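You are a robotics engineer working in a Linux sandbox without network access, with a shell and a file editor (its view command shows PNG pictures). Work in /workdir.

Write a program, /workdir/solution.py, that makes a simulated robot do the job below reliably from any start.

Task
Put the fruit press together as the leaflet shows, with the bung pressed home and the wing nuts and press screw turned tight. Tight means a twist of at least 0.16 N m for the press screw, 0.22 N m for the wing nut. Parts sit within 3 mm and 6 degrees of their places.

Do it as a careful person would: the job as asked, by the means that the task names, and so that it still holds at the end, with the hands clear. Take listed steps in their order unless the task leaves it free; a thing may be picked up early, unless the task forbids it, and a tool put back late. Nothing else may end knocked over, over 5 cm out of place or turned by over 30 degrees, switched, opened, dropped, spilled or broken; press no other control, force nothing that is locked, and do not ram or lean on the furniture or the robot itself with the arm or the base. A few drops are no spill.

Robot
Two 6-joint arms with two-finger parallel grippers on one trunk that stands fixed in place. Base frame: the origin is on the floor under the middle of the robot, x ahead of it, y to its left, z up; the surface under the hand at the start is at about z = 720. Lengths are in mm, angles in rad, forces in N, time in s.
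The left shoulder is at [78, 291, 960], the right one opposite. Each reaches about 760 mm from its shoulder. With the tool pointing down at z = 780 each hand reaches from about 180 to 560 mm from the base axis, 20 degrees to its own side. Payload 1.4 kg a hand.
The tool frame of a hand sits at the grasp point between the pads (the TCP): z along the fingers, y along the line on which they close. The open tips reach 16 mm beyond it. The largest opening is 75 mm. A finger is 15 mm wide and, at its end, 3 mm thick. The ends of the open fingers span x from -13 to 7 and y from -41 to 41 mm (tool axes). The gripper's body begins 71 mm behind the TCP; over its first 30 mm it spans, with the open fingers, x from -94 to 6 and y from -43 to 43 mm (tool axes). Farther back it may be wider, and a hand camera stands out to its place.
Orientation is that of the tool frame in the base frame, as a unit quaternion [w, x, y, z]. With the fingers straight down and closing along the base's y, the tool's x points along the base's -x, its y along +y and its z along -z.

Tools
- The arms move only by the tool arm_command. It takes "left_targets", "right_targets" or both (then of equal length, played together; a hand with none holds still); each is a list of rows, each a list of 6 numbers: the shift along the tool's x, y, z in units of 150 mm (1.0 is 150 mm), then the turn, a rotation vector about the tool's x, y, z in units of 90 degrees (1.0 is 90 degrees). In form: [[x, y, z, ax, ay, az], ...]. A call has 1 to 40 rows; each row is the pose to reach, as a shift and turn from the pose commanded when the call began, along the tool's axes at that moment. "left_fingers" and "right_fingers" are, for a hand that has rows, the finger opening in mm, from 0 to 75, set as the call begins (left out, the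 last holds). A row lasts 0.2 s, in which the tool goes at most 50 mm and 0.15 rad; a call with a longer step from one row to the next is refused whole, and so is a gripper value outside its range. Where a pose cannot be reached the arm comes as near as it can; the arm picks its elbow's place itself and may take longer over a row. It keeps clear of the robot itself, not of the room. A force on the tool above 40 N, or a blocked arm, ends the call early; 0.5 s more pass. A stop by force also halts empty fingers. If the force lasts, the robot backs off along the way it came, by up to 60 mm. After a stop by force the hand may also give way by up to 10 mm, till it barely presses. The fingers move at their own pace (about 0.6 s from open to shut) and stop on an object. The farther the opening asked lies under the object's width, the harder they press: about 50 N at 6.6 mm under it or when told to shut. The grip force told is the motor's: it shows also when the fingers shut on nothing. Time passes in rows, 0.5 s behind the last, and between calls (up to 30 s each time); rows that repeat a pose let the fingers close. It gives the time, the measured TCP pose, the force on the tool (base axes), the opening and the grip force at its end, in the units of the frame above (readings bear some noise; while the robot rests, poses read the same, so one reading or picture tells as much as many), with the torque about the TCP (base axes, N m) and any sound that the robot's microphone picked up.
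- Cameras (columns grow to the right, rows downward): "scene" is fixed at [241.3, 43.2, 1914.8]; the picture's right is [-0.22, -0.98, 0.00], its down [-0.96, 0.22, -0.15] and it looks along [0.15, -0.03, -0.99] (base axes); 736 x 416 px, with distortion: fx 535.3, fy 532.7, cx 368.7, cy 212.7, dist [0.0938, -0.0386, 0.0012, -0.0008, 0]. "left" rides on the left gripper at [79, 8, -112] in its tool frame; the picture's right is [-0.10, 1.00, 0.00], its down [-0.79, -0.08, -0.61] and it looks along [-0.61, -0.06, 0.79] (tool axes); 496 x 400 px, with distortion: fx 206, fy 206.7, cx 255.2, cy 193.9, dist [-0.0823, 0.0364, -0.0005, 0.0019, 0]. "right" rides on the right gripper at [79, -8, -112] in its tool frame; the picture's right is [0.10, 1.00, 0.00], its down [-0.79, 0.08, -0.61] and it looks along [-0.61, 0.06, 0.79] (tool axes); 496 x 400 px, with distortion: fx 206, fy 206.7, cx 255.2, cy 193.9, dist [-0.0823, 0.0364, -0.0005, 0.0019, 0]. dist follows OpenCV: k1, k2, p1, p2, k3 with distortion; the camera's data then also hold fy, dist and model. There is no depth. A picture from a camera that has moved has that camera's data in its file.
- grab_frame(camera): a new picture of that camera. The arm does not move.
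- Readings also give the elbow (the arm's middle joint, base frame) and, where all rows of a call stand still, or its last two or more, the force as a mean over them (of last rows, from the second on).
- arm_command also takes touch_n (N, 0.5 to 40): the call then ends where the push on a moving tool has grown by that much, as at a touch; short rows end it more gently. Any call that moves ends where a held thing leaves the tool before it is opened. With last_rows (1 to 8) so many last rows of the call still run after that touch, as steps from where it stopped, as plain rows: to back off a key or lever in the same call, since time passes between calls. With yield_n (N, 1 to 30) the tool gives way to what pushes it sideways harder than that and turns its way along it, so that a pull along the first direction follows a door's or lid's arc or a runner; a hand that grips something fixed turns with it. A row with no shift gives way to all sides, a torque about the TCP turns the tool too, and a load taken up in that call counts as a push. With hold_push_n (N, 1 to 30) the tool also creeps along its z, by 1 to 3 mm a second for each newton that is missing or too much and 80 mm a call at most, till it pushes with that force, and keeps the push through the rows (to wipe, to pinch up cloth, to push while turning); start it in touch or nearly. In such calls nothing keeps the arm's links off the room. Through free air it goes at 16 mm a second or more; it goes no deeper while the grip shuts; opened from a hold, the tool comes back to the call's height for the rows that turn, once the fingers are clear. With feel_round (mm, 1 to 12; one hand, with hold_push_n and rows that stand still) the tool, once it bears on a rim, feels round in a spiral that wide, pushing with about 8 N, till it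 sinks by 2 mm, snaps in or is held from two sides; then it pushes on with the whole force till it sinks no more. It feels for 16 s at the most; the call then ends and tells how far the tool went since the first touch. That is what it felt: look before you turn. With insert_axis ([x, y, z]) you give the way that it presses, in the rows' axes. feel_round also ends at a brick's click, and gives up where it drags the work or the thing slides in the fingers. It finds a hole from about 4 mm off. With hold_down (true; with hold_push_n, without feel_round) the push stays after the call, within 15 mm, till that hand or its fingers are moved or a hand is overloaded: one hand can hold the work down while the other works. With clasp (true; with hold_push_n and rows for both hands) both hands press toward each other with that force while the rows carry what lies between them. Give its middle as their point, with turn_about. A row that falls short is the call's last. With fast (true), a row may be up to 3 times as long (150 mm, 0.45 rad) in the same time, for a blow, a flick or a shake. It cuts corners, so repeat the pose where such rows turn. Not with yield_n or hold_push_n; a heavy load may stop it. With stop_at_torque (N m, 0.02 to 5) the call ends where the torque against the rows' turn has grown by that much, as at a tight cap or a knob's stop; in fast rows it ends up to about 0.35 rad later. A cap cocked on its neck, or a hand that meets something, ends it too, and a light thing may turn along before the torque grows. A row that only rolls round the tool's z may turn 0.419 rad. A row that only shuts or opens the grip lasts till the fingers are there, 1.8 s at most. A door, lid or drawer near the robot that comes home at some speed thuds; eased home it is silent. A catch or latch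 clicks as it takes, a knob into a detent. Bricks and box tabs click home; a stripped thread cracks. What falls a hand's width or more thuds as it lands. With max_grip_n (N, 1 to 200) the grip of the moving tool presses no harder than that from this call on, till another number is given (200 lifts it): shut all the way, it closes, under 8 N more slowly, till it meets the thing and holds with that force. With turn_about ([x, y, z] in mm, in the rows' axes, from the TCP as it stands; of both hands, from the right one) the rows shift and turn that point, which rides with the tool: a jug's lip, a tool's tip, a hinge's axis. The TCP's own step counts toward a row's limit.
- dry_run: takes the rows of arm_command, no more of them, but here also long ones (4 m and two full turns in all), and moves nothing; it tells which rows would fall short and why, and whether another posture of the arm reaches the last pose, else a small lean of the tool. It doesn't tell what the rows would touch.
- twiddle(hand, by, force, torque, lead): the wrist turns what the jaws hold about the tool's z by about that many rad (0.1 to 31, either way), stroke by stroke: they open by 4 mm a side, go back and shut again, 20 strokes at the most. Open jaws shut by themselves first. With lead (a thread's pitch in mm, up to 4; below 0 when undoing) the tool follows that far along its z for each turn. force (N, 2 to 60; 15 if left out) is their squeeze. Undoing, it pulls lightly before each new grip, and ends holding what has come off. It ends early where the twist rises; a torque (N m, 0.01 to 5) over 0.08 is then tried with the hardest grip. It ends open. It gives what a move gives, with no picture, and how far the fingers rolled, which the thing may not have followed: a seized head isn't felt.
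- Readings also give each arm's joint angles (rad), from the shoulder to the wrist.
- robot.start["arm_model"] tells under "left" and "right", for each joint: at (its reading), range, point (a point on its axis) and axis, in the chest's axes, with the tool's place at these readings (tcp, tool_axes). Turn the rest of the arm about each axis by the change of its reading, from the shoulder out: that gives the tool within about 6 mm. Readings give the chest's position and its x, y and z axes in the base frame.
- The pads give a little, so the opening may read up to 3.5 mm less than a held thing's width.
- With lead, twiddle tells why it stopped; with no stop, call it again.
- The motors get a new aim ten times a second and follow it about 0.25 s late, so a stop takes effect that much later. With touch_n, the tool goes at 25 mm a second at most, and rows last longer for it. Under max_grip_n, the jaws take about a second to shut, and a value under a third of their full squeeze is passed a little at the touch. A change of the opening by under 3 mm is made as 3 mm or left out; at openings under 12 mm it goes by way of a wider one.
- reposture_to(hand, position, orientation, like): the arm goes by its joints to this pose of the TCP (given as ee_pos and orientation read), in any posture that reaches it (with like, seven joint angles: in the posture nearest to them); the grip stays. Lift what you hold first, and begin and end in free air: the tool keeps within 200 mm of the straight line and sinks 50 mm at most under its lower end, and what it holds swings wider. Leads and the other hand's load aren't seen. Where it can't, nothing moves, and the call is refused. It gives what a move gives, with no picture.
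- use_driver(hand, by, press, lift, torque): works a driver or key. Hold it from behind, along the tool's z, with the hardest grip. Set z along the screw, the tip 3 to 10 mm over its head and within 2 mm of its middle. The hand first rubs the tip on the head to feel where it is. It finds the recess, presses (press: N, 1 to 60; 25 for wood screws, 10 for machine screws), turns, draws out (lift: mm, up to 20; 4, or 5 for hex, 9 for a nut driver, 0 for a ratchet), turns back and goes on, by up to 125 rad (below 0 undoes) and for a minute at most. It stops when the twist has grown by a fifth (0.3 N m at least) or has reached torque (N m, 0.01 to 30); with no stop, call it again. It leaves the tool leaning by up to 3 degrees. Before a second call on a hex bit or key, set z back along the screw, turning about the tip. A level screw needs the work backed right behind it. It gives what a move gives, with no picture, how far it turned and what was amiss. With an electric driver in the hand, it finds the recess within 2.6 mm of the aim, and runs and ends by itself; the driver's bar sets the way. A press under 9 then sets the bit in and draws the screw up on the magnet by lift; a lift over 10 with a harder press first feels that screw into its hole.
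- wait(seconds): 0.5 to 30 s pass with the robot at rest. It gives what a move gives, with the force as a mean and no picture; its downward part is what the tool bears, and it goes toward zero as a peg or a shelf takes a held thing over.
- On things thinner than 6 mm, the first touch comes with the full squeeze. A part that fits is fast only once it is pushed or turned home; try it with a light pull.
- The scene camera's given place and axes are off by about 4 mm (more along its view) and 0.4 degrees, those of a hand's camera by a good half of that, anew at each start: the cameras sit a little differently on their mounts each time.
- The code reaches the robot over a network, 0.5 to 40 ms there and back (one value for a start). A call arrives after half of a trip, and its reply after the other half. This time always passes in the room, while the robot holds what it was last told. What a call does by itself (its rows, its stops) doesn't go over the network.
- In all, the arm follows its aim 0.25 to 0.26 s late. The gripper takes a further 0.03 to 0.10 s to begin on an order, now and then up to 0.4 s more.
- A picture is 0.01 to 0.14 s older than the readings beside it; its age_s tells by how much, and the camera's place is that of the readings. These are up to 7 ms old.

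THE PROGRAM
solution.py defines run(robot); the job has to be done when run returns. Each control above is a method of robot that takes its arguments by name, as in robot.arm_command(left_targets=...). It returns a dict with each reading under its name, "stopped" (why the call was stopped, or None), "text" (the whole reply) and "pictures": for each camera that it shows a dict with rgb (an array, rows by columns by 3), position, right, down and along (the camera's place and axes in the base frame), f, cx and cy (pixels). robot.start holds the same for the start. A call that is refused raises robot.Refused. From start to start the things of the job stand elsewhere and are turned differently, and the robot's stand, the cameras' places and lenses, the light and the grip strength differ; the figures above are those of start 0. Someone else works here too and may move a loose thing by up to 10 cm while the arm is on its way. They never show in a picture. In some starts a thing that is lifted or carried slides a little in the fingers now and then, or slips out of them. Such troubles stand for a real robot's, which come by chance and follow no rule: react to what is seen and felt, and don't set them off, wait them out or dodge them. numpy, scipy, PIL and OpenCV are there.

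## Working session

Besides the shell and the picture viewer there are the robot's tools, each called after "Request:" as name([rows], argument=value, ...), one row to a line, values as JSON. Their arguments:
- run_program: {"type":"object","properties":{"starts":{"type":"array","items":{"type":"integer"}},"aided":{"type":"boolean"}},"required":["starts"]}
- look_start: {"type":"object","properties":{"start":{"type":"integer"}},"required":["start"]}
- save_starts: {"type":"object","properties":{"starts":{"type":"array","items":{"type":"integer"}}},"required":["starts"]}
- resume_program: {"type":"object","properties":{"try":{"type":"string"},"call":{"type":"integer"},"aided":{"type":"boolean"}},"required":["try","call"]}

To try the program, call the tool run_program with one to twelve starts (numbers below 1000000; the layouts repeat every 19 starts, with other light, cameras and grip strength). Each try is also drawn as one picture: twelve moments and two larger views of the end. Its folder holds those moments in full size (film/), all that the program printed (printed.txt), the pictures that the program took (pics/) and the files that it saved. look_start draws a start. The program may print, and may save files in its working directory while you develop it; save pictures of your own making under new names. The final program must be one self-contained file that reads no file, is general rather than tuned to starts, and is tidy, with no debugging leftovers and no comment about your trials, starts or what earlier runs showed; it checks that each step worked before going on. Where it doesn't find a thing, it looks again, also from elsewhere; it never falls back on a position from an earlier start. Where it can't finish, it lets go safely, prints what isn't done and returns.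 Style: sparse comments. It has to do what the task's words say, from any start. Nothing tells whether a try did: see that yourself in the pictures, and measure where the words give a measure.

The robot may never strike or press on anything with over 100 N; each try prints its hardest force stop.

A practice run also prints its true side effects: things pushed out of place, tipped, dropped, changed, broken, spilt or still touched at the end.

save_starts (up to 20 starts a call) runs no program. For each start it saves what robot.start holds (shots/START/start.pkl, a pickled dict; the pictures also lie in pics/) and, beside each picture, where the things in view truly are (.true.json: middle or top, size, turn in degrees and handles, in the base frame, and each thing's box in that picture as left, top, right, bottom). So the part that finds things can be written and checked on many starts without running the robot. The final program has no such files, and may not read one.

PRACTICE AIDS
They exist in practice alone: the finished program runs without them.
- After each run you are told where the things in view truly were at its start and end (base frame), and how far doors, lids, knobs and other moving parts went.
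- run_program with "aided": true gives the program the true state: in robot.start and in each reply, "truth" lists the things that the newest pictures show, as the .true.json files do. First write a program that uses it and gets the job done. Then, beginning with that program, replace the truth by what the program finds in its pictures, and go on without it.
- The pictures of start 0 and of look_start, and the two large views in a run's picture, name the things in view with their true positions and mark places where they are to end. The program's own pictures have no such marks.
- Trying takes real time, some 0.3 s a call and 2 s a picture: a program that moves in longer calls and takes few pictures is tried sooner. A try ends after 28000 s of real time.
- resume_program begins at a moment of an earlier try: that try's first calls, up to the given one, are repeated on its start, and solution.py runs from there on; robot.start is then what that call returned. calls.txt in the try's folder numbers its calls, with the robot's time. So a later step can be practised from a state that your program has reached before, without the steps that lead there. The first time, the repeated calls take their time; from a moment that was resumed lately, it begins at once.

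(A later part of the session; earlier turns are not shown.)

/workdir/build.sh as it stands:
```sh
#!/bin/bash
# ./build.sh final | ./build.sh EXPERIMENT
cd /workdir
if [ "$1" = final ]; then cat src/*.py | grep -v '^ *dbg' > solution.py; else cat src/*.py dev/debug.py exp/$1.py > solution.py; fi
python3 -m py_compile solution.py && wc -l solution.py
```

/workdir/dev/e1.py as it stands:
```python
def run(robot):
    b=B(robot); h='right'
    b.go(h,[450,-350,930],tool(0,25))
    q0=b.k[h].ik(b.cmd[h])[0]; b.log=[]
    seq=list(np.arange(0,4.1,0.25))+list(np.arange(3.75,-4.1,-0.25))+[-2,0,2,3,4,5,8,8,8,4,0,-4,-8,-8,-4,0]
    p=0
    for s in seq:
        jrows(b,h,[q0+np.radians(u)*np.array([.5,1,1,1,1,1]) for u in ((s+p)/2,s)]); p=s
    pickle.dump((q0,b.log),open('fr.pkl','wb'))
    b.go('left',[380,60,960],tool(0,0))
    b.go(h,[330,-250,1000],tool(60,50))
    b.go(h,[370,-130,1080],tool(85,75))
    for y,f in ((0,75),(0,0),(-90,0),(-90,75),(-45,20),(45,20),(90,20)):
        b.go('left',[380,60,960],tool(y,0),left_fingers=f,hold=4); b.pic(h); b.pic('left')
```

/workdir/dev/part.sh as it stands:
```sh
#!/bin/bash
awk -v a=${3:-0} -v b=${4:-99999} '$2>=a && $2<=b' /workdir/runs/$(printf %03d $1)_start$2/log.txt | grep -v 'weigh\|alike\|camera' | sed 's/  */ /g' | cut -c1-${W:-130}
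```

```bash
cd /workdir; cat src/i_turn.py src/d_arm.py
```

```text
# ---------------------------------------------------------------- turning

BITE, TIGHT, TIGHT_PUSH = 0.1, 0.3, 9.0
CRANK, BAR = 33.0, 92.4


def clockwise(point, deg, pitch=0.0):
    """The motion of a right-hand thread that stands upright at the point."""
    return pose(rz(-deg), point - np.multiply.outer(deg, UP) * pitch / 360) @ pose(p=-point)


class Turner(Carrier):
    def captive(self, arm):
        """Whether the foot of the held thing is kept from going to and fro."""
        here, places = arm.pose, []
        for way in (5, -5):
            arm.follow([arm.solve(here @ shift(y=way))], free=False, rest=2)
            places.append(carry(arm.pose, arm.foot))
        dbg("  play", places[0] - places[1])
        return np.linalg.norm(places[0] - places[1]) < 4.5

    def enter(self, arm, stop, goal):
        """Sets the held thing into a narrow seat, feeling for it in a spiral with the lightest touch."""
        share = np.linspace(0, 1, 36)
        for radius in (2.0, 3.0, 4.0, 3.0, 5.0):
            mouth = shift(z=stop.entry) @ goal
            arm.line(shift(z=-3) @ mouth, 4, free=False)
            dbg("  down", arm.miss(mouth, arm.foot))
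            if arm.miss(mouth, arm.foot)[2] < 4:
                centre = np.clip(0.5 * arm.miss(mouth, arm.foot), -2, 2) * [1, 1, 0]
                spiral = rz(1260 * share) @ [radius, 0, 0] * np.sqrt(share)[:, None] - np.outer(3 + 2 * share, UP)
                arm.follow(arm.solve(pose(p=centre + spiral) @ mouth), free=False)
                dbg("  felt", arm.miss(mouth, arm.foot))
            self.wiggle(arm, shift(z=-min(stop.entry, 10)) @ mouth, 1.5, 2.0)
            dbg("  pushed", arm.miss(mouth, arm.foot))
            *aside, depth = arm.miss(mouth, arm.foot)
            if min(stop.entry / 4, 4) < depth and np.linalg.norm(aside) < 7 and (depth > 7 or self.captive(arm)):
                arm.line(goal, 6, free=False)
                self.wiggle(arm, goal, 1.0, 3.0)
                dbg("  home", arm.miss(mouth, arm.foot))
                return goal
            arm.line(shift(z=HOVER) @ mouth, 6, free=False)
            goal = self.sight(arm, stop)
            arm.settle(shift(z=stop.entry + HOVER) @ goal, 0.7, arm.foot)
        raise Failed(f"the {arm.cargo.part.name} doesn't go in")

    def press(self, arm, goal):
        """Presses the held thing down, harder and harder. Tells whether it snapped in."""
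        arm.heard, force = [], 2.0
        while force < 41 and arm.force[2] < 32 and arm.miss(goal, arm.foot)[2] < 7 and not arm.heard:
            force += 3
            arm.follow([arm.solve(goal)] * 2, (arm.foot, -force * UP), False)
            dbg("  press", force, arm.miss(goal, arm.foot), arm.force)
        arm.follow([arm.solve(goal)] * 5, (arm.foot, np.outer([-1.1, -1.1, -0.7, -0.4, -0.1], force * UP)), False)
        return bool(arm.heard)

    def gauge(self, arm, thing, sure=False):
        """Finds how a part stands on its thread; unless sure of its turn, it tries all turns."""
        room, view, first, results = self.room, self.look(arm, self.base), thing.pose, []
        for yaw in range(0, 180, 15):
            thing.put(first @ pose(rz(yaw)), thing.holder)
            spins, heights = grid(span(6, 3), span(thing.part.pitch + 1, 0.8)).T
            room.choose([view], thing, thing.pose @ pose(rz(spins), np.outer(heights, UP)), 1.0)
            room.adjust([view], {thing: spread(z=1.5, az=3)}, reaches=(2, 1.5))
            results.append((room.agreement([view], thing)[0], thing.local))
            if sure and results[0][0] > 0.5:
                break
        fit, thing.local = max(results, key=lambda result: result[0])
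        dbg("  gauge", thing, fit, room.tint([view], thing), len(results))
        dbg_view(room, view)
        if fit < 0.25:
            thing.lose()
            raise Failed(f"the {thing.part.name} is not on its thread")

    def stroke_room(self, arm, tools, thing):
        """How far clockwise the arm can turn these tool poses about the thing."""
        paths = clockwise(thing.pose[:3, 3], np.arange(0, 181, 7.5)) @ tools[:, None]
        free = arm.margin(arm.solve(np.array([paths, shift(z=15) @ paths]), exact=False)).min(0) > 0.1
        if free.any():
            hand = arm.hand_balls(60)
            hand = hand[hand[:, 2] < -10]
            balls = np.dstack([carry(paths[free], hand[:, :3]), np.tile(hand[:, 3], (free.sum(), 1))])
            free[free] = self.room.clearance(balls, self.planner.obstacles(thing), 5) > 3
        return np.cumprod(free, 1)[:, 1:].sum(1) * 7.5

    def purchase(self, thing, twists):
        """Which of these holds on a part on its thread gives the longest stroke: arm, grasp and width."""
        options, tilts = [], np.arange(5, 51, 5.0)
        for arm, (frame, width), flip in itertools.product(self.arms, twists, (0, 180)):
            grasps = frame @ pose(pointing(flip, tilts)) @ pose(p=-TIP)
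            angles = self.stroke_room(arm, thing.pose @ grasps, thing)
            far = np.linalg.norm(arm.pose[:3, 3] - thing.middle) > 150
            options += [(min(angle, 150 if len(twists) > 1 else 35) - abs(tilt - 15) / 2 - 20 * far, arm, grasp, width)
                        for angle, tilt, grasp in zip(angles, tilts, grasps) if angle > 10]
        if not options:
            return self.purchase(thing, thing.part.twists) if len(twists) == 1 else None
        return max(options, key=lambda option: option[0])[1:]

    def stroke(self, arm, thing, step, push, running, most):
        """Turns the gripped part step by step, till the twist has grown by most. Tells the twists felt."""
        first, axis, gap, angle, twists = arm.pose, thing.pose[:3, 3], arm.gap, 0.0, [running]
        reach = max(self.stroke_room(arm, first[None], thing)[0], 15)
        while angle < reach and twists[-1] < running + most:
            end = min(angle + (step if twists[-1] < running + BITE else 5), reach)
            path = clockwise(axis, np.linspace(angle, end, int((end - angle) / 7.6) + 2)[1:], thing.part.pitch) @ first
            arm.follow(arm.solve(path), (TIP, -push * UP), False)
            dbg("  twist", end, arm.torque[2], np.degrees(displacement(arm.pose, path[-1])[5]), arm.gap)
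            if abs(arm.gap - gap) > 0.8:
                break
            angle = end
            twists.append(arm.torque[2])
        turned = -heading(arm.pose[:3, :3] @ first[:3, :3].T @ [1, 0, 0]) % 360
        thing.put(clockwise(axis, turned if turned < 270 else 0, thing.part.pitch) @ thing.pose, thing.holder)
        return twists[1:], twists[-1] < running + BITE and angle == reach

    def wind(self, nut, seat):
        """Turns a nut down to the seat's height, by the tips and by the hub in turn, then tight by the tips."""
        history, smooth, left = [], True, nut.pose[2, 3] - seat
        for _ in range(60):
            hold = self.purchase(nut, nut.part.twists[:2 if smooth or left > 2.5 else 1])
            if hold is None:
                raise Failed("the wing nut is out of reach")
            arm, grasp, width = hold
            above, by_tips = shift(z=12) @ nut.pose @ grasp, width == nut.part.twists[0][1]
            dbg("STROKE", arm, tilt_of(above), width)
            back = wrap(heading(above[:3, 1]) - heading(arm.pose[:3, 1]) - 90) + 90
            path = arm.solve(clockwise(nut.middle, back * np.linspace(0.9, 0, 10)) @ above)
            if np.linalg.norm(arm.miss(above)) < 40 and arm.margin(path).min() > 0.04 and np.abs(path[0] - arm.q).max() < 0.8:
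                arm.sweep(path, fingers=62)
            else:
                self.travel(arm, arm.solve(shift(z=8) @ above), 62)
            self.gauge(arm, nut, smooth)
            if np.linalg.norm(displacement(above, nut.pose @ grasp)[3:]) > 0.15:
                continue
            left, running = nut.pose[2, 3] - seat, np.median(history) if len(history) > 2 else 0.15
            arm.line(nut.pose @ grasp, 8, free=False)
            arm.settle(nut.pose @ grasp, 1.5, TIP, 2, free=False)
            arm.relax(0, max_grip_n=200)
            dbg("  gap", arm.gap, arm.miss(nut.pose @ grasp, TIP))
            twists, step = [], 180 if left > 3 else 30 if left > 1.5 else 12 if smooth else 6
            if abs(arm.gap + 1.1 - width) < 1.3:
                twists, smooth = self.stroke(arm, nut, step, 3.0 * (left > 6), running, 1.5 * TIGHT if by_tips else BITE)
                arm.relax()
            arm.fingers(62)
            if by_tips and left < 2 and max(twists, default=0) > running + TIGHT:
                return arm.line(shift(z=15) @ arm.pose, 8, free=False)
            history += twists if smooth else []
        raise Failed("the wing nut doesn't get tight")

    def crank_attitude(self, centre):
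        """The arm and the turn of its hand with which the closed fingertips go round the centre best."""
        ring = centre + np.vstack([at_height(ngon(CRANK + 10, 6), z) for z in (-10, 10)])
        yaw, tilt = grid(np.arange(-90, 91, 10), np.arange(15, 66, 5)).T
        options = []
        for arm in self.arms:
            stack = arm.solve(pose(pointing(yaw, tilt)[:, None], ring) @ pose(p=-TIP), exact=False)
            margin = arm.margin(stack).min(1)
            cost = tilt / 10 + 15 * np.maximum(0.35 - margin, 0) ** 2 + 0.5 * np.abs(stack[:, 0, 4] - np.pi / 2)
            options += [(cost[k], arm, pointing(yaw[k], tilt[k])) for k in np.flatnonzero(margin > 0.08)]
        if not options:
            raise Failed("the screw is out of reach")
        return min(options, key=lambda option: option[0])[1:]

    def crank(self, screw, seat):
        """Turns the screw down to the seat's height and tight, with the closed fingertips on its bar."""
        def tip_at(angle, height):
            return pose(R, centre + rz(angle) @ [CRANK, 0, 0] + np.multiply.outer(height + BAR - 7, UP)) @ pose(p=-TIP)

        force, arm = 1.0, None
        for _ in range(16):
            other, R = self.crank_attitude(carry(screw.pose, BAR * UP))
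            centre = (screw.pose[:3, 3] + 6 * R[:, 2]) * [1, 1, 0]
            near = heading(-R[:, 2])
            above = pose(p=-20 * unit(R[:, 2] * [1, 1, 0]) + 28 * UP) @ tip_at(near, screw.pose[2, 3])
            if other is arm:
                arm.line(above, 20)
            else:
                arm = other
                self.travel(arm, arm.solve(above), 0)
            self.gauge(arm, screw)
            angle, height = near + wrap(heading(screw.pose[:3, 0]) + 90 - near, 180), screw.pose[2, 3]
            if force >= TIGHT_PUSH and height < seat + 2.5:
                return
            dbg("CRANK", arm, tilt_of(pose(R)), angle, height - seat)
            arm.line(tip_at(angle, height + 28), 20)
            arm.line(tip_at(angle, height), 10)
            force, sink, stop = 1.0, 0.0, max(height - 12, seat + 2) if height > seat + 4 else height - 4
            while height > stop and force < TIGHT_PUSH:
                step = 180 if height > seat + 3 and force < 4 else 20
                angles = angle - np.linspace(0, step, step // 20 + 1)[1:]
                heights = height - (angle - angles) * screw.part.pitch / 360
                path, pushes = tip_at(angles, heights), force * rz(angles) @ [0, -1, 0]
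                arm.follow(arm.solve(shift(z=sink) @ path), (TIP, pushes), False)
                lag = wrap(heading(carry(arm.pose, TIP) - centre) - angles[-1])
                give = arm.chain.jacobian(arm.q, carry(arm.pose, TIP))[:3].T @ rz(angles[-1]) @ [0, -1, 0]
                force = max(force + 0.7 * np.radians(lag) * CRANK / (1e-3 * give ** 2 @ (1 / STIFFNESS)), 0.5)
                sink = np.clip(sink + 0.5 * arm.miss(path[-1], TIP)[2], -8, 4)
                dbg("  crank", wrap(angles[-1]), heights[-1] - seat, "lag", lag, "force", force, arm.miss(path[-1], TIP), np.linalg.norm((carry(arm.pose, TIP) - screw.pose[:3, 3])[:2]), arm.force)
                angle, height = angles[-1] + lag, heights[-1] + lag * screw.part.pitch / 360
            arm.relax()
            arm.line(tip_at(angle + 15, height + 28), 10, free=False)
            screw.put(shift(z=height - screw.pose[2, 3]) @ screw.pose, screw.holder)
        raise Failed("the press screw doesn't get tight")


# ---------------------------------------------------------------- the arms

STIFFNESS = np.array([80.0, 80.0, 80.0, 9.5, 9.5, 9.5])
FRICTION = np.radians([0.38, 0.42, 0.42, 0.61, 0.68, 0.65])
# Angles for each N m of load: the friction that it adds, and by how much the motors overbear it.
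RUB = np.radians([0.107, 0.107, 0.107, 0.55, 0.8, 0.7])
YIELD = np.radians([0, 0.018, 0.035, 0.05, 0.64, 0])
TRAIL = np.radians([0.2, 0.07, 0.03, 0.04, 0.1, 0.06])
PLAY = np.radians([0, 0, 0, 0.13, 0.12, 0.2])
FLEX = np.radians([0, 0, 0, 0.42, 0, 0])
DROOP = np.radians([0, 0.3, 0.1, 0, 0, 0])


def finger_balls():
    """x, y, z and radius, with y from the pad."""
    balls = []
    for z in (14.5, 11, 7, 3, -2, -8, -15, -24, -35, -47):
        r = np.interp(-z, [-16, 0, 20, 40, 55], [2.6, 5, 12, 20, 26]) / 2
        far = np.interp(-z, [-16, 0, 18, 35, 48], [-5, -15, -35, -60, -94])
        n = min(int((8 - far) / (2 * r)) + 1, 5)
        balls += [(x, r, z, r) for x in np.linspace(far + r, 8 - r, n)]
    return np.array(balls)


FINGER = np.r_[finger_balls(), [(x, 17, -68, 15) for x in (-80, -55, -30, -5)]]
PALM = np.array([(x, y, -74, 15) for x in (-80, -55, -30, -5) for y in (-32, -11, 11, 32)]
                + [(-44, 0, z, 33) for z in (-105, -130, -155)])


def camera_pose(picture):
    axes = np.array([picture["right"], picture["down"], picture["along"]]).T
    return pose(Rotation.from_matrix(axes).as_matrix(), picture["position"])


class Mount:
    """The fixed camera's error of place, learnt from what it sees."""

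    jitter = spread(0.05, 0.05, 0.05, 0.003, 0.003, 0.003)
    correction = np.eye(4)

    def __init__(self, picture):
        self.side = "scene"
        self.given = camera_pose(picture)
        self.errors, self.tone = np.zeros(6), None
        self.doubt = np.diag(np.r_[4, 4, 6, np.radians([0.3] * 3)] ** 2)

    def camera(self, q, errors):
        return displaced(self.given, errors)


class Arm:
    """An arm with soft joints. Its errors of stand, joints and camera are learnt from its pictures."""

    jitter = spread(0.8, 0.8, 0.8, 0.12, 0.12, 0.12)

    def __init__(self, robot, side):
        self.robot, self.side = robot, side
        self.sign = 1 if side == "left" else -1
        self.chain = Chain(robot.start, side)
        self.errors, self.doubt = np.radians(-0.75) * np.eye(17)[4], self.first_doubt()
        self.way, self.slack, self.sag = np.zeros(6), np.zeros(6), np.zeros(6)
        self.friction, self.heard = FRICTION.copy(), []
        self.note(robot.start)
        self.aim = self.motors.copy()
        self.lens = inv(self.chain.fk(self.motors)) @ camera_pose(robot.start["pictures"][side])
        x, y, z = self.lens[:3, 3]
        self.stalk = np.array([(s * x, y, z - 9, 8) for s in (0, 0.2, 0.4, 0.6, 0.8)] + [(x + 8, y, z - 9, 17)])
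        self.correction = np.eye(4)
        self.cargo, self.held_gap, self.held_at = None, 0.0, None
        self.aligned, self.tone, self.other = False, None, None

    def first_doubt(self):
        """The covariance of the errors. Their shifts of the tool cancel where it stands ahead of the shoulder."""
        ahead, angles = np.array([430.0, 0, -110]), [5, 8, 9, 10]
        levers = self.chain.jacobian(self.chain.ik(pose(pointing(0, 0), self.chain.shoulder + ahead)))[:3]
        sizes = np.r_[2, 2, 2.5, np.radians([0.35, 0.35, 0.35, 0.15, 0.25, 2.4, 1.6, 2.6]), 2, 2, 2, np.radians([0.15] * 3)]
        causes = np.diag(sizes)
        causes[:3, angles] = -np.c_[np.cross(UP, ahead), levers[:, 3:]] * sizes[angles]
        return causes @ causes.T

    def note(self, reply):
        q = np.array(reply[self.side + "_joint angles"])[JOINTS]
        J, rounding = self.chain.jacobian(q)[:3], reply[self.side + "_ee_pos"] - self.chain.fk(q)[:3, 3]
        self.motors = q + J.T @ np.linalg.solve(J @ J.T + 5e3 * np.eye(3), rounding)
        self.gap, self.squeeze = reply[self.side + "_finger_gap"], reply[self.side + "_gripper_force"]
        self.force = np.array(reply.get(self.side + "_mean force", reply[self.side + "_contact_force"]))
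        self.torque = np.array(reply[self.side + "_ft_torque"])
        self.heard += [reply["heard"]] if reply.get("heard") else []

    @property
    def q(self):
        return self.motors - TRAIL * self.slack

    @property
    def pose(self):
        return self.tool(self.q)

    @property
    def foot(self):
        """The middle of the underside of the held thing, in the tool frame."""
        return self.cargo.local[:3, 3]

    def stand(self, errors):
        centre = pose(p=self.chain.shoulder)
        return centre @ nudge(errors[:6]) @ inv(centre)

    def bend(self, q, errors):
        load = self.chain.loads(q)
        return np.r_[0, errors[6:11]] + DROOP + FLEX * load + PLAY * np.tanh(load / 0.05)

    def camera(self, q, errors):
        return self.stand(errors) @ self.chain.fk(q + self.bend(q, errors)) @ self.lens @ nudge(errors[11:])

    def tool(self, q):
        return self.correction @ self.stand(self.errors) @ self.chain.fk(q + self.bend(q, self.errors))

    def solve(self, goals, exact=True):
        links = self.chain.ik(inv(self.correction @ self.stand(self.errors)) @ goals)
        q = links - np.r_[0, self.errors[6:11]]
        for _ in range(2 * exact):
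            q = links - self.bend(q, self.errors)
        return q

    def elbow_room(self, q):
        """How far the elbow is from nearly straight, both as it reads and as it really is."""
        swing, bend = self.chain.hand * q[..., 0], q[..., 2] + self.chain.crook
        farther = (self.errors[0] * np.cos(swing) + self.errors[1] * np.sin(swing)) * (1 / self.chain.links).sum()
        return np.minimum(bend, np.arccos(np.clip(np.cos(bend) + farther, -1, 1))) - 0.18

    def margin(self, q):
        """The least angle left to a joint's end."""
        low, high = self.chain.limits.T
        return np.minimum(np.minimum(q - low, high - q).min(-1), self.elbow_room(q))

    def hand_balls(self, gap):
        """Balls that fill the hand, in the tool frame, for one or more openings."""
        half = np.asarray(gap, float)[..., None, None] / 2
        finger = FINGER + half * [0, 1, 0, 0]
        fixed = np.broadcast_to(np.r_[PALM, self.stalk], finger.shape[:-2] + (len(PALM) + len(self.stalk), 4))
        return np.concatenate([finger, finger * [1, -1, 1, 1], fixed], -2)

    def link_balls(self, q):
        _, points, axes = self.chain.frames(q)
        shoulder, elbow, wrist, yaw, roll = (points[..., j, :] for j in range(1, 6))
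        motor = yaw + 0.8 * axes[..., 4, :] * ((yaw - roll) * axes[..., 4, :]).sum(-1, keepdims=True)
        centres = [a + t * (b - a) for a, b in ((shoulder, elbow), (elbow, wrist)) for t in (0.2, 0.4, 0.6, 0.8, 1)]
        centres = carry(self.stand(self.errors), np.stack(centres + [(wrist + yaw) / 2, motor, roll], -2))
        return np.concatenate([centres, np.full(centres.shape[:-1] + (1,), 42.0)], -1)

    def balls(self, q, gap, tools=None):
        hand = self.hand_balls(gap)
        centres = carry(self.tool(q) if tools is None else tools, hand[..., :3])
        radii = np.broadcast_to(hand[..., 3:], centres.shape[:-1] + (1,))
        return np.concatenate([np.concatenate([centres, radii], -1), self.link_balls(q)], -2)

    def send(self, aims, fingers=None, **options):
        """Plays joint aims as rows."""
        poses, aims = [self.chain.fk(self.aim)], np.clip(aims, *(self.chain.limits + [0.01, -0.01]).T)
        for goal in self.chain.fk(aims):
            step = offset(inv(poses[-1]) @ goal)
            n = int(max(np.linalg.norm(step[:3]) / 48, np.linalg.norm(step[3:]) / 0.145)) + 1
            poses += list(between(poses[-1], goal, np.arange(1, n + 1) / n))
        if fingers is not None:
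            options[self.side + "_fingers"] = float(np.clip(fingers, 0, 75))
        for i in range(0, len(poses) - 1, 40):
            rows = offset(inv(poses[i]) @ np.array(poses[i + 1:i + 41])) / np.repeat([150, np.pi / 2], 3)
            try:
                reply = self.robot.arm_command(**{self.side + "_targets": rows.tolist()}, **options)
            except self.robot.Refused:
                reply = {"stopped": True}
            if reply["stopped"] or any("reach" in key for key in reply):
                self.reset()
                self.other.reset()
                raise Failed("the arm was stopped")
            self.note(reply)
        self.aim = aims[-1]

    def reset(self):
        """A stop drops the aims of both arms. This gives the arm a known aim again, where it is."""
        self.note(self.robot.wait(seconds=0.5))
        self.aim, self.way = self.motors.copy(), np.zeros(6)
        here = self.chain.fk(self.aim)
        with contextlib.suppress(self.robot.Refused):
            self.note(self.robot.reposture_to(
                hand=self.side, position=here[:3, 3].tolist(), like=np.insert(self.aim, 2, 0).tolist(),
                orientation=np.roll(Rotation.from_matrix(here[:3, :3]).as_quat(), 1).tolist()))

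    def strain(self, path, point, force):
        """By how much the joints' aims must lead for a point of the tool to bear on something."""
        levers = self.chain.jacobian(path, carry(self.chain.fk(path), [point])[:, 0])
        return (1e-3 * np.asarray(force)[..., None] * levers[:, :3]).sum(1) / STIFFNESS

    def follow(self, path, push=None, free=True, rest=1, **options):
        """Goes through joint poses, one a row, leading the joints by their friction, the load and the push."""
        path = np.array(path)
        strain = self.strain(path, *push) if push else np.zeros_like(path)
        if self.cargo:
            strain += self.strain(path, carry(self.cargo.local, self.cargo.part.middle), self.cargo.part.weight * UP)
        path, strain = (np.r_[rows, [rows[-1]] * rest] for rows in (path, strain))
        before, loads = self.motors, self.chain.loads(path)
        aims = path + self.sag + strain - YIELD * loads
        leads = self.friction + TRAIL + RUB * np.abs(strain * STIFFNESS - loads)
        for aim, lead, step in zip(aims, leads, np.diff(path, axis=0, prepend=[self.q])):
            self.way = np.clip(self.way + step / 0.001, -1, 1)
            aim += self.way * lead
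        recent = np.r_[[self.q], path][-rest - 6:]
        travelled = np.abs(recent[-1] - recent[0]) > 0.015
        self.send(aims, **options)
        self.slack = np.where(travelled, self.way, np.clip(self.slack + (self.motors - before) / TRAIL, -1, 1))
        dbg_weigh(self, path, travelled, free)
        if free:
            short = np.clip(path[-1] - self.q, -0.015, 0.015) * (np.abs(self.way) > 0.99)
            self.sag = np.clip(0.9 * self.sag + 0.3 * short, -0.012, 0.012)
            self.friction += 0.06 * travelled * self.way * short

    def sweep(self, corners, pace=40.0, **options):
        """Goes through corners in joint space, easing in and out."""
        corners = np.array([self.q, *corners])
        fine = np.vstack([np.linspace(a, b, 12, endpoint=False) for a, b in zip(corners, corners[1:])] + [corners[-1:]])
        poses = self.chain.fk(fine)
        steps = offset(inv(poses[:-1]) @ poses[1:])
        rows = np.maximum(np.linalg.norm(steps[:, :3], axis=1), 300 * np.linalg.norm(steps[:, 3:], axis=1)) / pace
        length = np.r_[0, np.cumsum(rows + 1e-9)]
        n = int(length[-1] + 2.5)
        speed = np.minimum(1, np.minimum((np.arange(n) + 1) / 2, (n - np.arange(n)) / 3.5))
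        marks = np.cumsum(speed) / speed.sum() * length[-1]
        self.follow(np.transpose([np.interp(marks, length, joint) for joint in fine.T]), **options)

    def line(self, goal, pace=12.0, **options):
        """Goes straight to the goal, but keeps within reach."""
        n = 4 + int(6 * np.linalg.norm(displacement(self.pose, goal)[3:]))
        poses = between(self.pose, goal, np.arange(1, n + 1) / n)
        inward = unit((self.chain.shoulder - goal[:3, 3]) * [1, 1, 0])
        for _ in range(80):
            path = self.solve(poses)
            far = self.elbow_room(path) < 0.03
            if not far.any():
                break
            poses[far, :3, 3] += inward
        self.sweep(np.clip(path, *self.chain.limits.T), pace, **options)

    def miss(self, goal, point=(0, 0, 0)):
        return carry(goal, point) - carry(self.pose, point)

    def settle(self, goal, within=0.8, point=(0, 0, 0), tries=4, free=True):
        """Creeps on till the point of the tool is where the goal has it."""
        for _ in range(tries):
            error = np.r_[self.miss(goal, point), displacement(self.pose, goal)[3:]] * np.repeat([1, 80], 3)
            if np.linalg.norm(error[:2]) < within and np.abs(error[2:]).max() < 2 * within:
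                return
            J = self.chain.jacobian(self.q, carry(self.pose, point)) * np.repeat([1, 80], 3)[:, None]
            options = []
            for used in itertools.product((False, True), repeat=6):
                step = np.zeros(6)
                step[list(used)] = np.linalg.lstsq(J[:, list(used)], error, rcond=None)[0]
                left = ((error - J @ step) ** 2 @ [1, 1, 0.25, 1, 1, 1]
                        + (0.002 * J[:, list(used)]).T ** 2 @ [1, 1, 0.25, 1, 1, 1] @ np.ones(sum(used)))
                options.append((left, step))
            step = min(options, key=lambda option: option[0])[1]
            if not step.any():
                return
            self.way[step == 0] *= 0.5
            self.follow([self.q + step], free=free, rest=2)

    def relax(self, fingers=None, **options):
        """Takes the spring out of the joints."""
        self.way = np.zeros(6)
        self.send([self.motors + self.sag - YIELD * self.chain.loads(self.q)] * 2, fingers, **options)

    def fingers(self, opening, **options):
        self.send([self.aim], opening, **options)
```

```bash
cd /workdir; ./build.sh e1; cat exp/e1.py; cat dev/brief.sh
```

```text
2698 solution.py

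run0 = run
def run(robot): run0(Tap(robot))
#!/bin/bash
# brief.sh RUN START [from to]
awk -v a=${3:-0} -v b=${4:-99999} '$2>=a && $2<=b' /workdir/runs/$(printf %03d $1)_start$2/log.txt | grep 'plan\|FAILED\|SAVE\|STOPPED\|SOUND\|MAKE\|FIND ' | sed 's/carries/c/; s/tilts//; s/width.*//; s/stopped in row//' | cut -c1-110
```

Request:
run_program(starts=[7,9,10,11,15,16])

```text
start 7: the program ran to its end; ended at 1894 s after 1182 calls; force stops 0; side effects: none; picture: runs/052_start7/film.png
truly, at the start (base frame, mm): strainer disc middle [360.0, 425.0, 730.0], turned 169.0 degrees; basket cage middle [525.0, 307.0, 756.0], turned 66.0 degrees; stave middle [496.0, -132.0, 773.0], turned 0.0 degrees; stave middle [496.0, -174.0, 773.0], turned 0.0 degrees; stave middle [496.0, -216.0, 773.0], turned 0.0 degrees; stave middle [496.0, -258.0, 773.0], turned 0.0 degrees; stave middle [540.0, -132.0, 773.0], turned 0.0 degrees; stave middle [540.0, -174.0, 773.0], turned 0.0 degrees; stave middle [540.0, -216.0, 773.0], turned 0.0 degrees; stave middle [540.0, -258.0, 773.0], turned 0.0 degrees; stave middle [584.0, -132.0, 773.0], turned 0.0 degrees; stave middle [584.0, -174.0, 773.0], turned 0.0 degrees; stave middle [584.0, -216.0, 773.0], turned 0.0 degrees; stave middle [584.0, -258.0, 773.0], turned 0.0 degrees; press ram middle [329.0, 251.0, 764.0], turned -89.0 degrees; cross beam middle [373.0, 54.0, 733.0], turned -68.0 degrees
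truly, at the end (base frame, mm): strainer disc middle [495.0, 61.0, 756.0], turned 169.0 degrees; basket cage middle [495.0, 60.0, 782.0], turned 90.0 degrees; stave middle [481.0, 6.0, 795.0], turned -105.0 degrees; stave middle [509.0, 114.0, 795.0], turned -105.0 degrees; stave middle [441.0, 74.0, 795.0], turned -15.0 degrees; stave middle [480.0, 114.0, 795.0], turned -75.0 degrees; stave middle [510.0, 6.0, 795.0], turned -75.0 degrees; stave middle [535.0, 20.0, 795.0], turned -45.0 degrees; stave middle [456.0, 99.0, 795.0], turned -44.0 degrees; stave middle [535.0, 100.0, 795.0], turned 45.0 degrees; stave middle [456.0, 20.0, 795.0], turned 45.0 degrees; stave middle [549.0, 74.0, 795.0], turned 15.0 degrees; stave middle [441.0, 45.0, 795.0], turned 15.0 degrees; press ram middle [496.0, 59.0, 810.0], turned -90.0 degrees; cross beam middle [495.0, 60.0, 887.0], turned -89.0 degrees; wing nut middle [495.0, 160.0, 900.0], turned 2.0 degrees
The press is put together.

start 9: the program ran to its end; ended at 1871 s after 1192 calls; force stops 0; side effects: none; picture: runs/052_start9/film.png
truly, at the start (base frame, mm): strainer disc middle [357.0, 316.0, 730.0], turned -2.0 degrees; basket cage middle [542.0, 191.0, 756.0], turned -117.0 degrees; stave middle [496.0, -232.0, 773.0], turned 0.0 degrees; stave middle [496.0, -274.0, 773.0], turned 0.0 degrees; stave middle [496.0, -316.0, 773.0], turned 0.0 degrees; stave middle [496.0, -358.0, 773.0], turned 0.0 degrees; stave middle [540.0, -232.0, 773.0], turned 0.0 degrees; stave middle [540.0, -274.0, 773.0], turned 0.0 degrees; stave middle [540.0, -316.0, 773.0], turned 0.0 degrees; stave middle [540.0, -358.0, 773.0], turned 0.0 degrees; stave middle [584.0, -232.0, 773.0], turned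 0.0 degrees; stave middle [584.0, -274.0, 773.0], turned 0.0 degrees; stave middle [584.0, -316.0, 773.0], turned 0.0 degrees; stave middle [584.0, -358.0, 773.0], turned 0.0 degrees; press ram middle [355.0, 144.0, 764.0], turned 142.0 degrees; cross beam middle [354.0, -90.0, 733.0], turned -82.0 degrees
truly, at the end (base frame, mm): strainer disc middle [495.0, -40.0, 756.0], turned 3.0 degrees; basket cage middle [495.0, -40.0, 782.0], turned -90.0 degrees; stave middle [510.0, 14.0, 795.0], turned -104.0 degrees; stave middle [549.0, -55.0, 795.0], turned -16.0 degrees; stave middle [440.0, -26.0, 795.0], turned 165.0 degrees; stave middle [480.0, -94.0, 795.0], turned 75.0 degrees; stave middle [480.0, 14.0, 795.0], turned 103.0 degrees; stave middle [534.0, -80.0, 795.0], turned -45.0 degrees; stave middle [455.0, -1.0, 795.0], turned -45.0 degrees; stave middle [510.0, -95.0, 795.0], turned -76.0 degrees; stave middle [535.0, -1.0, 795.0], turned 45.0 degrees; stave middle [455.0, -80.0, 795.0], turned 45.0 degrees; stave middle [440.0, -55.0, 795.0], turned 15.0 degrees; stave middle [549.0, -26.0, 795.0], turned 15.0 degrees; press ram middle [496.0, -40.0, 810.0], turned 144.0 degrees; cross beam middle [495.0, -40.0, 887.0], turned -90.0 degrees
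The press is put together.

start 10: the program ran to its end; ended at 2318 s after 1278 calls; force stops 0; side effects: none; picture: runs/052_start10/film.png
truly, at the start (base frame, mm): strainer disc middle [389.0, 358.0, 730.0], turned 7.0 degrees; basket cage middle [565.0, 361.0, 756.0], turned 100.0 degrees; stave middle [496.0, -132.0, 773.0], turned 0.0 degrees; stave middle [496.0, -174.0, 773.0], turned 0.0 degrees; stave middle [496.0, -216.0, 773.0], turned 0.0 degrees; stave middle [496.0, -258.0, 773.0], turned 0.0 degrees; stave middle [540.0, -132.0, 773.0], turned 0.0 degrees; stave middle [540.0, -174.0, 773.0], turned 0.0 degrees; stave middle [540.0, -216.0, 773.0], turned 0.0 degrees; stave middle [540.0, -258.0, 773.0], turned 0.0 degrees; stave middle [584.0, -132.0, 773.0], turned 0.0 degrees; stave middle [584.0, -174.0, 773.0], turned 0.0 degrees; stave middle [584.0, -216.0, 773.0], turned 0.0 degrees; stave middle [584.0, -258.0, 773.0], turned 0.0 degrees; press ram middle [420.0, 169.0, 764.0], turned -62.0 degrees; cross beam middle [302.0, 154.0, 733.0], turned 81.0 degrees
truly, at the end (base frame, mm): strainer disc middle [495.0, 61.0, 756.0], turned -2.0 degrees; basket cage middle [495.0, 60.0, 782.0], turned 90.0 degrees; stave middle [480.0, 6.0, 795.0], turned -105.0 degrees; stave middle [509.0, 114.0, 795.0], turned -105.0 degrees; stave middle [440.0, 74.0, 795.0], turned -15.0 degrees; stave middle [510.0, 6.0, 795.0], turned -75.0 degrees; stave middle [549.0, 46.0, 795.0], turned -15.0 degrees; stave middle [480.0, 114.0, 795.0], turned -75.0 degrees; stave middle [534.0, 20.0, 795.0], turned -45.0 degrees; stave middle [454.0, 100.0, 795.0], turned -45.0 degrees; stave middle [534.0, 100.0, 795.0], turned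 45.0 degrees; stave middle [455.0, 20.0, 795.0], turned 45.0 degrees; stave middle [549.0, 75.0, 795.0], turned 15.0 degrees; stave middle [441.0, 45.0, 795.0], turned 15.0 degrees; press ram middle [495.0, 60.0, 810.0], turned -63.0 degrees; cross beam middle [494.0, 60.0, 887.0], turned 90.0 degrees
The press is put together.

start 11: the program ran to its end; ended at 1359 s after 656 calls; force stops 0; side effects: none; picture: runs/052_start11/film.png
truly, at the start (base frame, mm): strainer disc middle [433.0, 457.0, 730.0], turned 40.0 degrees; basket cage middle [546.0, 291.0, 756.0], turned 176.0 degrees; stave middle [496.0, -82.0, 773.0], turned 0.0 degrees; stave middle [496.0, -124.0, 773.0], turned 0.0 degrees; stave middle [496.0, -166.0, 773.0], turned 0.0 degrees; stave middle [496.0, -208.0, 773.0], turned 0.0 degrees; stave middle [540.0, -82.0, 773.0], turned 0.0 degrees; stave middle [540.0, -124.0, 773.0], turned 0.0 degrees; stave middle [540.0, -166.0, 773.0], turned 0.0 degrees; stave middle [540.0, -208.0, 773.0], turned 0.0 degrees; stave middle [584.0, -82.0, 773.0], turned 0.0 degrees; stave middle [584.0, -124.0, 773.0], turned 0.0 degrees; stave middle [584.0, -166.0, 773.0], turned 0.0 degrees; stave middle [584.0, -208.0, 773.0], turned 0.0 degrees; press ram middle [376.0, 287.0, 764.0], turned -79.0 degrees; cross beam middle [310.0, 69.0, 733.0], turned -82.0 degrees
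truly, at the end (base frame, mm): strainer disc middle [495.0, 111.0, 756.0], turned 45.0 degrees; basket cage middle [496.0, 110.0, 782.0], turned -90.0 degrees; stave middle [535.0, 150.0, 795.0], turned 45.0 degrees; stave middle [481.0, 56.0, 795.0], turned -105.0 degrees; stave middle [549.0, 96.0, 795.0], turned -15.0 degrees; stave middle [441.0, 125.0, 795.0], turned -15.0 degrees; stave middle [549.0, 125.0, 795.0], turned 15.0 degrees; stave middle [510.0, 164.0, 795.0], turned 75.0 degrees; stave middle [363.0, 462.0, 769.0], turned -75.0 degrees; stave middle [540.0, -208.0, 773.0], turned 0.0 degrees; stave middle [456.0, 71.0, 795.0], turned 45.0 degrees; stave middle [441.0, 95.0, 795.0], turned 15.0 degrees; stave middle [584.0, -166.0, 773.0], turned 0.0 degrees; stave middle [584.0, -208.0, 773.0], turned 0.0 degrees; press ram middle [376.0, 287.0, 764.0], turned -79.0 degrees; cross beam middle [310.0, 69.0, 733.0], turned -82.0 degrees
Stopped, as the stave doesn't go in. Not done: staves, press ram, cross beam, wing nuts, press screw.

start 15: the program ran to its end; ended at 2232 s after 1283 calls; force stops 0; side effects: none; picture: runs/052_start15/film.png
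truly, at the start (base frame, mm): strainer disc middle [362.0, 477.0, 730.0], turned -93.0 degrees; basket cage middle [527.0, 370.0, 756.0], turned -107.0 degrees; stave middle [496.0, -82.0, 773.0], turned 0.0 degrees; stave middle [496.0, -124.0, 773.0], turned 0.0 degrees; stave middle [496.0, -166.0, 773.0], turned 0.0 degrees; stave middle [496.0, -208.0, 773.0], turned 0.0 degrees; stave middle [540.0, -82.0, 773.0], turned 0.0 degrees; stave middle [540.0, -124.0, 773.0], turned 0.0 degrees; stave middle [540.0, -166.0, 773.0], turned 0.0 degrees; stave middle [540.0, -208.0, 773.0], turned 0.0 degrees; stave middle [584.0, -82.0, 773.0], turned 0.0 degrees; stave middle [584.0, -124.0, 773.0], turned 0.0 degrees; stave middle [584.0, -166.0, 773.0], turned 0.0 degrees; stave middle [584.0, -208.0, 773.0], turned 0.0 degrees; press ram middle [339.0, 316.0, 764.0], turned -107.0 degrees; cross beam middle [349.0, 46.0, 733.0], turned -83.0 degrees
truly, at the end (base frame, mm): basket cage middle [495.0, 110.0, 782.0], turned -90.0 degrees; stave middle [535.0, 150.0, 795.0], turned 45.0 degrees; stave middle [480.0, 56.0, 795.0], turned -105.0 degrees; stave middle [441.0, 125.0, 795.0], turned -15.0 degrees; stave middle [549.0, 125.0, 795.0], turned 15.0 degrees; stave middle [510.0, 164.0, 795.0], turned 75.0 degrees; stave middle [481.0, 165.0, 795.0], turned -75.0 degrees; stave middle [509.0, 56.0, 795.0], turned -76.0 degrees; stave middle [455.0, 70.0, 795.0], turned 45.0 degrees; stave middle [441.0, 96.0, 795.0], turned 15.0 degrees; stave middle [534.0, 70.0, 795.0], turned -46.0 degrees; stave middle [456.0, 150.0, 795.0], turned -46.0 degrees; press ram middle [496.0, 110.0, 810.0], turned -107.0 degrees; cross beam middle [495.0, 109.0, 887.0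], turned -90.0 degrees; wing nut middle [495.0, 210.0, 900.0], turned -175.0 degrees; wing nut middle [495.0, 10.0, 900.0], turned 116.0 degrees
The press is put together.

start 16: the program ran to its end; ended at 1943 s after 1214 calls; force stops 0; side effects: none; picture: runs/052_start16/film.png
truly, at the start (base frame, mm): strainer disc middle [304.0, 403.0, 730.0], turned 155.0 degrees; basket cage middle [502.0, 292.0, 756.0], turned -28.0 degrees; stave middle [496.0, -182.0, 773.0], turned 0.0 degrees; stave middle [496.0, -224.0, 773.0], turned 0.0 degrees; stave middle [496.0, -266.0, 773.0], turned 0.0 degrees; stave middle [496.0, -308.0, 773.0], turned 0.0 degrees; stave middle [540.0, -182.0, 773.0], turned 0.0 degrees; stave middle [540.0, -224.0, 773.0], turned 0.0 degrees; stave middle [540.0, -266.0, 773.0], turned 0.0 degrees; stave middle [540.0, -308.0, 773.0], turned 0.0 degrees; stave middle [584.0, -182.0, 773.0], turned 0.0 degrees; stave middle [584.0, -224.0, 773.0], turned 0.0 degrees; stave middle [584.0, -266.0, 773.0], turned 0.0 degrees; stave middle [584.0, -308.0, 773.0], turned 0.0 degrees; press ram middle [315.0, 173.0, 764.0], turned 160.0 degrees; cross beam middle [318.0, -34.0, 733.0], turned 78.0 degrees
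truly, at the end (base frame, mm): strainer disc middle [495.0, 11.0, 756.0], turned 163.0 degrees; basket cage middle [495.0, 10.0, 782.0], turned -90.0 degrees; stave middle [480.0, -44.0, 795.0], turned -105.0 degrees; stave middle [509.0, 64.0, 795.0], turned -105.0 degrees; stave middle [441.0, 24.0, 795.0], turned -15.0 degrees; stave middle [481.0, 64.0, 795.0], turned -75.0 degrees; stave middle [549.0, -5.0, 795.0], turned -15.0 degrees; stave middle [510.0, -45.0, 795.0], turned -75.0 degrees; stave middle [535.0, -30.0, 795.0], turned -45.0 degrees; stave middle [455.0, 50.0, 795.0], turned -45.0 degrees; stave middle [535.0, 49.0, 795.0], turned 45.0 degrees; stave middle [455.0, -30.0, 795.0], turned 45.0 degrees; stave middle [549.0, 24.0, 795.0], turned 15.0 degrees; stave middle [441.0, -5.0, 795.0], turned 15.0 degrees; press ram middle [496.0, 10.0, 810.0], turned 159.0 degrees; cross beam middle [494.0, 9.0, 887.0], turned 90.0 degrees
The press is put together.
```

```bash
cd /workdir; dev/brief.sh 52 11 | tail -60; for s in 7 9 10 15 16; do echo == $s; grep -h 'FAILED\|SOUND\|STOPPED\|MAKE' runs/052_start$s/log.txt | cut -c1-100; done
```

```text
25/11 39 plan bung 7.19 c 2 left  (hd -68 tilt 30) (hd 90 tilt 30) 
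47/14 99 plan bung 3.72 c 1 left  (hd 90 tilt -25) (hd -0 tilt 65) 
74/18 150 SOUND [('heard', 'snap')]
79/18 157 SAVE 0 bung
79/18 157 plan strainer disc 2.75 c 1 left  (hd -36 tilt 10) (hd -30 tilt 10) 
101/23 192 SAVE 1 strainer disc
101/23 192 plan basket cage 2.00 c 1 left  (hd -49 tilt 35) (hd 45 tilt 35) 
124/28 227 SAVE 2 basket cage
124/28 227 plan stave 2.76 c 1 left  (hd -0 tilt 45) (hd 45 tilt 45) 
148/33 264 SAVE 3 staves
148/33 264 plan stave 2.76 c 1 right  (hd -0 tilt 40) (hd 45 tilt 40) 
174/38 311 SAVE 4 staves
174/38 311 plan stave 5.37 c 1 left  (hd -0 tilt 55) (hd 15 tilt 55) 
199/43 357 SAVE 5 staves
199/43 357 plan stave 3.98 c 1 right  (hd -0 tilt 40) (hd 15 tilt 40) 
223/49 402 SAVE 6 staves
223/49 402 plan stave 5.36 c 1 left  (hd -90 tilt 65) (hd -15 tilt 65) 
253/54 465 SAVE 7 staves
253/54 465 plan stave 3.19 c 1 right  (hd 90 tilt 45) (hd -15 tilt 45) 
277/59 506 SAVE 8 staves
277/59 506 plan stave 4.09 c 1 right  (hd 90 tilt 55) (hd 75 tilt 55) 
302/64 548 SAVE 9 staves
302/64 548 plan stave 3.37 c 1 right  (hd 90 tilt 40) (hd 75 tilt 40) 
336/71 593 SAVE 10 staves
336/71 593 plan stave 4.36 c 1 right  (hd 90 tilt 55) (hd 15 tilt 55) 
366/77 635 FAILED the stave is not seated
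366/77 635 plan stave 2.96 c 1 left  (hd 15 tilt 39) (hd 15 tilt 40) 
393/81 701 FAILED the stave doesn't go in
394/81 703 plan stave 3.11 c 1 left  (hd 16 tilt 38) (hd 16 tilt 38) 
412/83 749 FAILED the stave doesn't go in
413/83 752 plan stave 3.81 c 1 left  (hd 16 tilt 38) (hd 17 tilt 38) 
431/85 798 FAILED the stave doesn't go in
432/85 800 plan stave 4.51 c 1 left  (hd 16 tilt 40) (hd 17 tilt 39) 
451/87 847 FAILED the stave doesn't go in
452/87 850 plan stave 5.21 c 1 left  (hd 17 tilt 39) (hd 17 tilt 39) 
468/89 893 FAILED the stave doesn't go in
469/89 896 plan stave 6.01 c 1 left  (hd 17 tilt 39) (hd 17 tilt 39) 
486/91 940 FAILED the stave doesn't go in
487/91 943 plan stave 6.61 c 1 left  (hd 17 tilt 40) (hd 17 tilt 40) 
508/93 992 FAILED the stave doesn't go in
509/93 995 plan stave 7.31 c 1 left  (hd 17 tilt 41) (hd 17 tilt 40) 
530/95 1044 FAILED the stave doesn't go in
531/95 1047 plan stave 8.01 c 1 left  (hd 16 tilt 41) (hd 17 tilt 41) 
551/97 1095 FAILED the stave doesn't go in
552/97 1098 plan stave 8.71 c 1 left  (hd 16 tilt 40) (hd 17 tilt 40) 
570/99 1144 FAILED the stave doesn't go in
571/99 1146 plan stave 9.41 c 1 left  (hd 16 tilt 40) (hd 17 tilt 40) 
589/101 1192 FAILED the stave doesn't go in
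590/101 1195 plan stave 10.11 c 1 left  (hd 17 tilt 41) (hd 17 tilt 41) 
608/103 1241 FAILED the stave doesn't go in
609/103 1243 plan stave 10.81 c 1 left  (hd 16 tilt 42) (hd 17 tilt 41) 
630/105 1293 FAILED the stave doesn't go in
631/105 1296 plan stave 11.51 c 1 left  (hd 17 tilt 40) (hd 17 tilt 40) 
648/107 1341 FAILED the stave doesn't go in
649/107 1344 plan stave 2.00 c 1 left  (hd 16 tilt 39) (hd 15 tilt 39) 
== 7
77/18 156 SOUND [('heard', 'snap')]
565/121 929 FAILED the wing nut lies otherwise
615/130 1032 FAILED the cross beam doesn't go in
== 9
75/19 148 SOUND [('heard', 'snap')]
531/112 831 FAILED the press ram is off centre
603/125 939 FAILED the wing nut lies otherwise
643/133 1007 STOPPED None ["row 3 (row 3: the arm would meet the robot's body; short by 5.0 mm and 0
647/133 1011 FAILED the arm was stopped
== 10
54/15 111 SOUND [('heard', 'snap')]
108/26 217 FAILED the basket cage doesn't go in
122/28 259 FAILED the basket cage doesn't go in
136/30 301 FAILED the basket cage doesn't go in
150/32 342 FAILED the basket cage doesn't go in
165/34 385 FAILED the basket cage doesn't go in
183/36 432 FAILED the basket cage doesn't go in
197/38 474 FAILED the basket cage doesn't go in
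212/40 517 FAILED the basket cage doesn't go in
228/42 561 FAILED the basket cage doesn't go in
246/44 607 FAILED the basket cage doesn't go in
263/46 653 FAILED the basket cage doesn't go in
277/48 694 FAILED the basket cage doesn't go in
== 15
75/18 147 SOUND [('heard', 'snap')]
128/28 249 FAILED the basket cage doesn't go in
143/30 291 FAILED the basket cage doesn't go in
159/32 335 FAILED the basket cage doesn't go in
388/76 745 FAILED the stave doesn't go in
405/78 789 FAILED the stave doesn't go in
423/80 834 FAILED the stave doesn't go in
725/144 1287 STOPPED stopped in row 6 (right hand): the held thing left the tool; the commanded pose
729/144 1290 FAILED the arm was stopped
== 16
78/18 153 SOUND [('heard', 'snap')]
88/20 171 FAILED the strainer disc is not where it was
130/30 228 STOPPED stopped in row 8 (left hand): the held thing left the tool; the commanded pose is
134/30 232 FAILED the arm was stopped
```

```bash
cd /workdir; W=170 dev/part.sh 52 11 593 750
```

```text
336/71 593 SAVE 10 staves
336/71 593 SLOT 104.95
336/71 593 plan stave 4.36 carries 1 right tilts (hd 90 tilt 55) (hd 15 tilt 55) width 10 to [480.5 163.9 746.3 yaw -75.0 slant 0.0]
338/72 597 spot stave[540.0 -165.1 724.4 yaw -0.6 slant 0.2] 0.57 19 0.47
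340/73 599 spot stave[540.0 -167.3 724.6 yaw -0.4 slant 0.3] 0.57 4 0.42
343/73 604 at grasp [-0.58 -0.23 -0.95]
344/73 605 gap 9.10 10 [-0.48 -1.55 -1.72]
347/74 613 in hand [-0.09 -0.48 0.22 -0.61 -0.62 -0.13] 0.81 0.61 29
349/75 615 in hand [ 0.33 0.32 0.4 -0.07 -0.85 -0.01] 0.82 0.82 31
349/75 615 off [-6.24 0.77 -3.31]
353/76 618 in hand [-0.01 -0.3 0.11 -0.03 0.89 -0.21] 0.76 0.79 29
353/76 618 off [1.29 0.99 0.82]
357/76 623 settled [0.14 0.45 0.09]
358/76 625 lower 61.91 [ -1.28 0.1 -65. ] [1.1 0. 1.5]
359/76 627 lower 45.00 [ -1.21 0.17 -46.8 ] [0.4 0.6 1.5]
360/76 628 lower 26.80 [ -0.68 -0.09 -28.29] [-0.9 -0.6 1.6]
361/76 630 lower 8.29 [ -0.03 -0.1 -10.02] [0.8 0.3 1.9]
362/76 631 lower -2 [-0.15 -0.36 -0.2 ] [0.4 0.2 1.5]
366/77 635 PLACED stave[480.4 164.1 746.3 yaw -75.1 slant 0.1] [-0.28 -0.01 0.01 0. 0.14 -0.05] 0.44 35
366/77 635 PLACED stave[480.3 164.3 753.2 yaw -75.0 slant 0.6] [-0.41 0. 6.9 -0.56 0.31 0.02] 0.60 21
366/77 635 FAILED the stave is not seated
366/77 635 plan stave 2.96 carries 1 left tilts (hd 15 tilt 39) (hd 15 tilt 40) width 10 to [480.5 163.9 746.3 yaw -75.0 slant 0.0]
369/78 645 spot stave[480.3 164.4 753.3 yaw -74.8 slant 0.9] 0.40 28 0.29
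371/79 648 spot stave[480.4 164.5 753.3 yaw -75.1 slant 1.1] 0.30 32 0.18
372/79 650 at grasp [-0.62 0.12 -0.39]
373/79 651 gap 8.80 10 [-1.6 1.43 -0.93]
376/80 654 in hand [-0.31 0.96 0.01 0.16 -1.99 0.61] 0.71 0.63 35
378/81 656 in hand [-0.52 0.56 -0.42 0.72 -0.49 0.05] 0.59 0.76 33
378/81 656 off [-0.85 0.97 -1.2 ]
380/81 659 settled [ 0.37 -0.3 0.35]
381/81 661 lower 61.65 [ -3.54 -0.72 -63.89] [0. 0.6 1.3]
382/81 662 lower 43.89 [ -2.98 -0.51 -45.65] [0.5 0.4 1.4]
383/81 664 lower 25.65 [ -2.75 -0.02 -28.14] [0.6 0.8 1.1]
384/81 666 lower 8.14 [ -3.48 0.7 -10.44] [ 0.8 -0.5 1.3]
385/81 668 lower -2 [-3.43 0.79 -7.3 ] [-1.9 1. 8. ]
386/81 672 wiggle [-3.02 0.61 -6.74] [ 1. -1.2 4.4]
387/81 676 wiggle [-3.38 0.53 -6.87] [ 1.8 -1. 1.9]
388/81 680 wiggle [-3.52 0.23 -6.88] [ 2.1 -1.7 2.6]
389/81 684 wiggle [-4.13 -0.06 -7.5 ] [ 0.8 -1.6 2.7]
390/81 688 wiggle [-3.98 -0.12 -7.58] [ 1. -1.3 3.4]
391/81 692 wiggle [-3.47 -0.34 -7.61] [ 0.5 -0.9 2.2]
392/81 697 wiggle [-3.25 -0.18 -6.78] [ 0.7 -0.9 2.7]
393/81 701 wiggle [-3.38 -0.57 -6.85] [ 0.7 -1.6 2.6]
393/81 701 FAILED the stave doesn't go in
394/81 703 plan stave 3.11 carries 1 left tilts (hd 16 tilt 38) (hd 16 tilt 38) width 10.80 to [480.5 163.9 746.3 yaw -75.0 slant 0.0]
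396/82 705 in hand [-0.36 -0.22 -0.52 0.03 0.18 0.36] 0.72 0.75 33
398/83 706 in hand [0.21 0.09 0.12 0.31 0.55 0.19] 0.68 0.73 33
398/83 706 off [ 1.6 1.52 -0.61]
399/83 708 settled [ 0.22 0.11 -0.7 ]
400/83 710 lower 62.70 [ -1.93 0.29 -63.69] [ 0.4 -0.5 1.2]
401/83 712 lower 43.69 [ -1.58 0.15 -45.24] [-0.1 -0.3 -0.5]
402/83 713 lower 25.24 [ -1.18 0.2 -26.36] [1. 0.3 0.6]
403/83 715 lower 6.36 [-1.02 0.33 -7.67] [-0.1 0.3 2.8]
404/83 716 lower -2 [-1.44 0.79 -7.23] [-2.8 0. 9. ]
405/83 720 wiggle [-1.56 0.84 -7.35] [ 2.3 -2. 4.3]
406/83 724 wiggle [-1.53 0.74 -7.35] [ 1.2 -1.6 2. ]
407/83 728 wiggle [-1.58 0.76 -7.39] [ 0.9 -2. 2.6]
408/83 732 wiggle [-1.67 0.8 -7.23] [ 0.8 -1.4 3.6]
409/83 737 wiggle [-2.01 1.03 -7.57] [ 1.5 -1.2 2.7]
410/83 741 wiggle [-1.88 0.72 -7.55] [ 1.1 -1.5 4.7]
411/83 745 wiggle [-2.49 0.79 -7.59] [ 1. -1.3 4.3]
412/83 749 wiggle [-2.29 0.71 -7.1 ] [ 0.3 -1.5 2.5]
412/83 749 FAILED the stave doesn't go in
```

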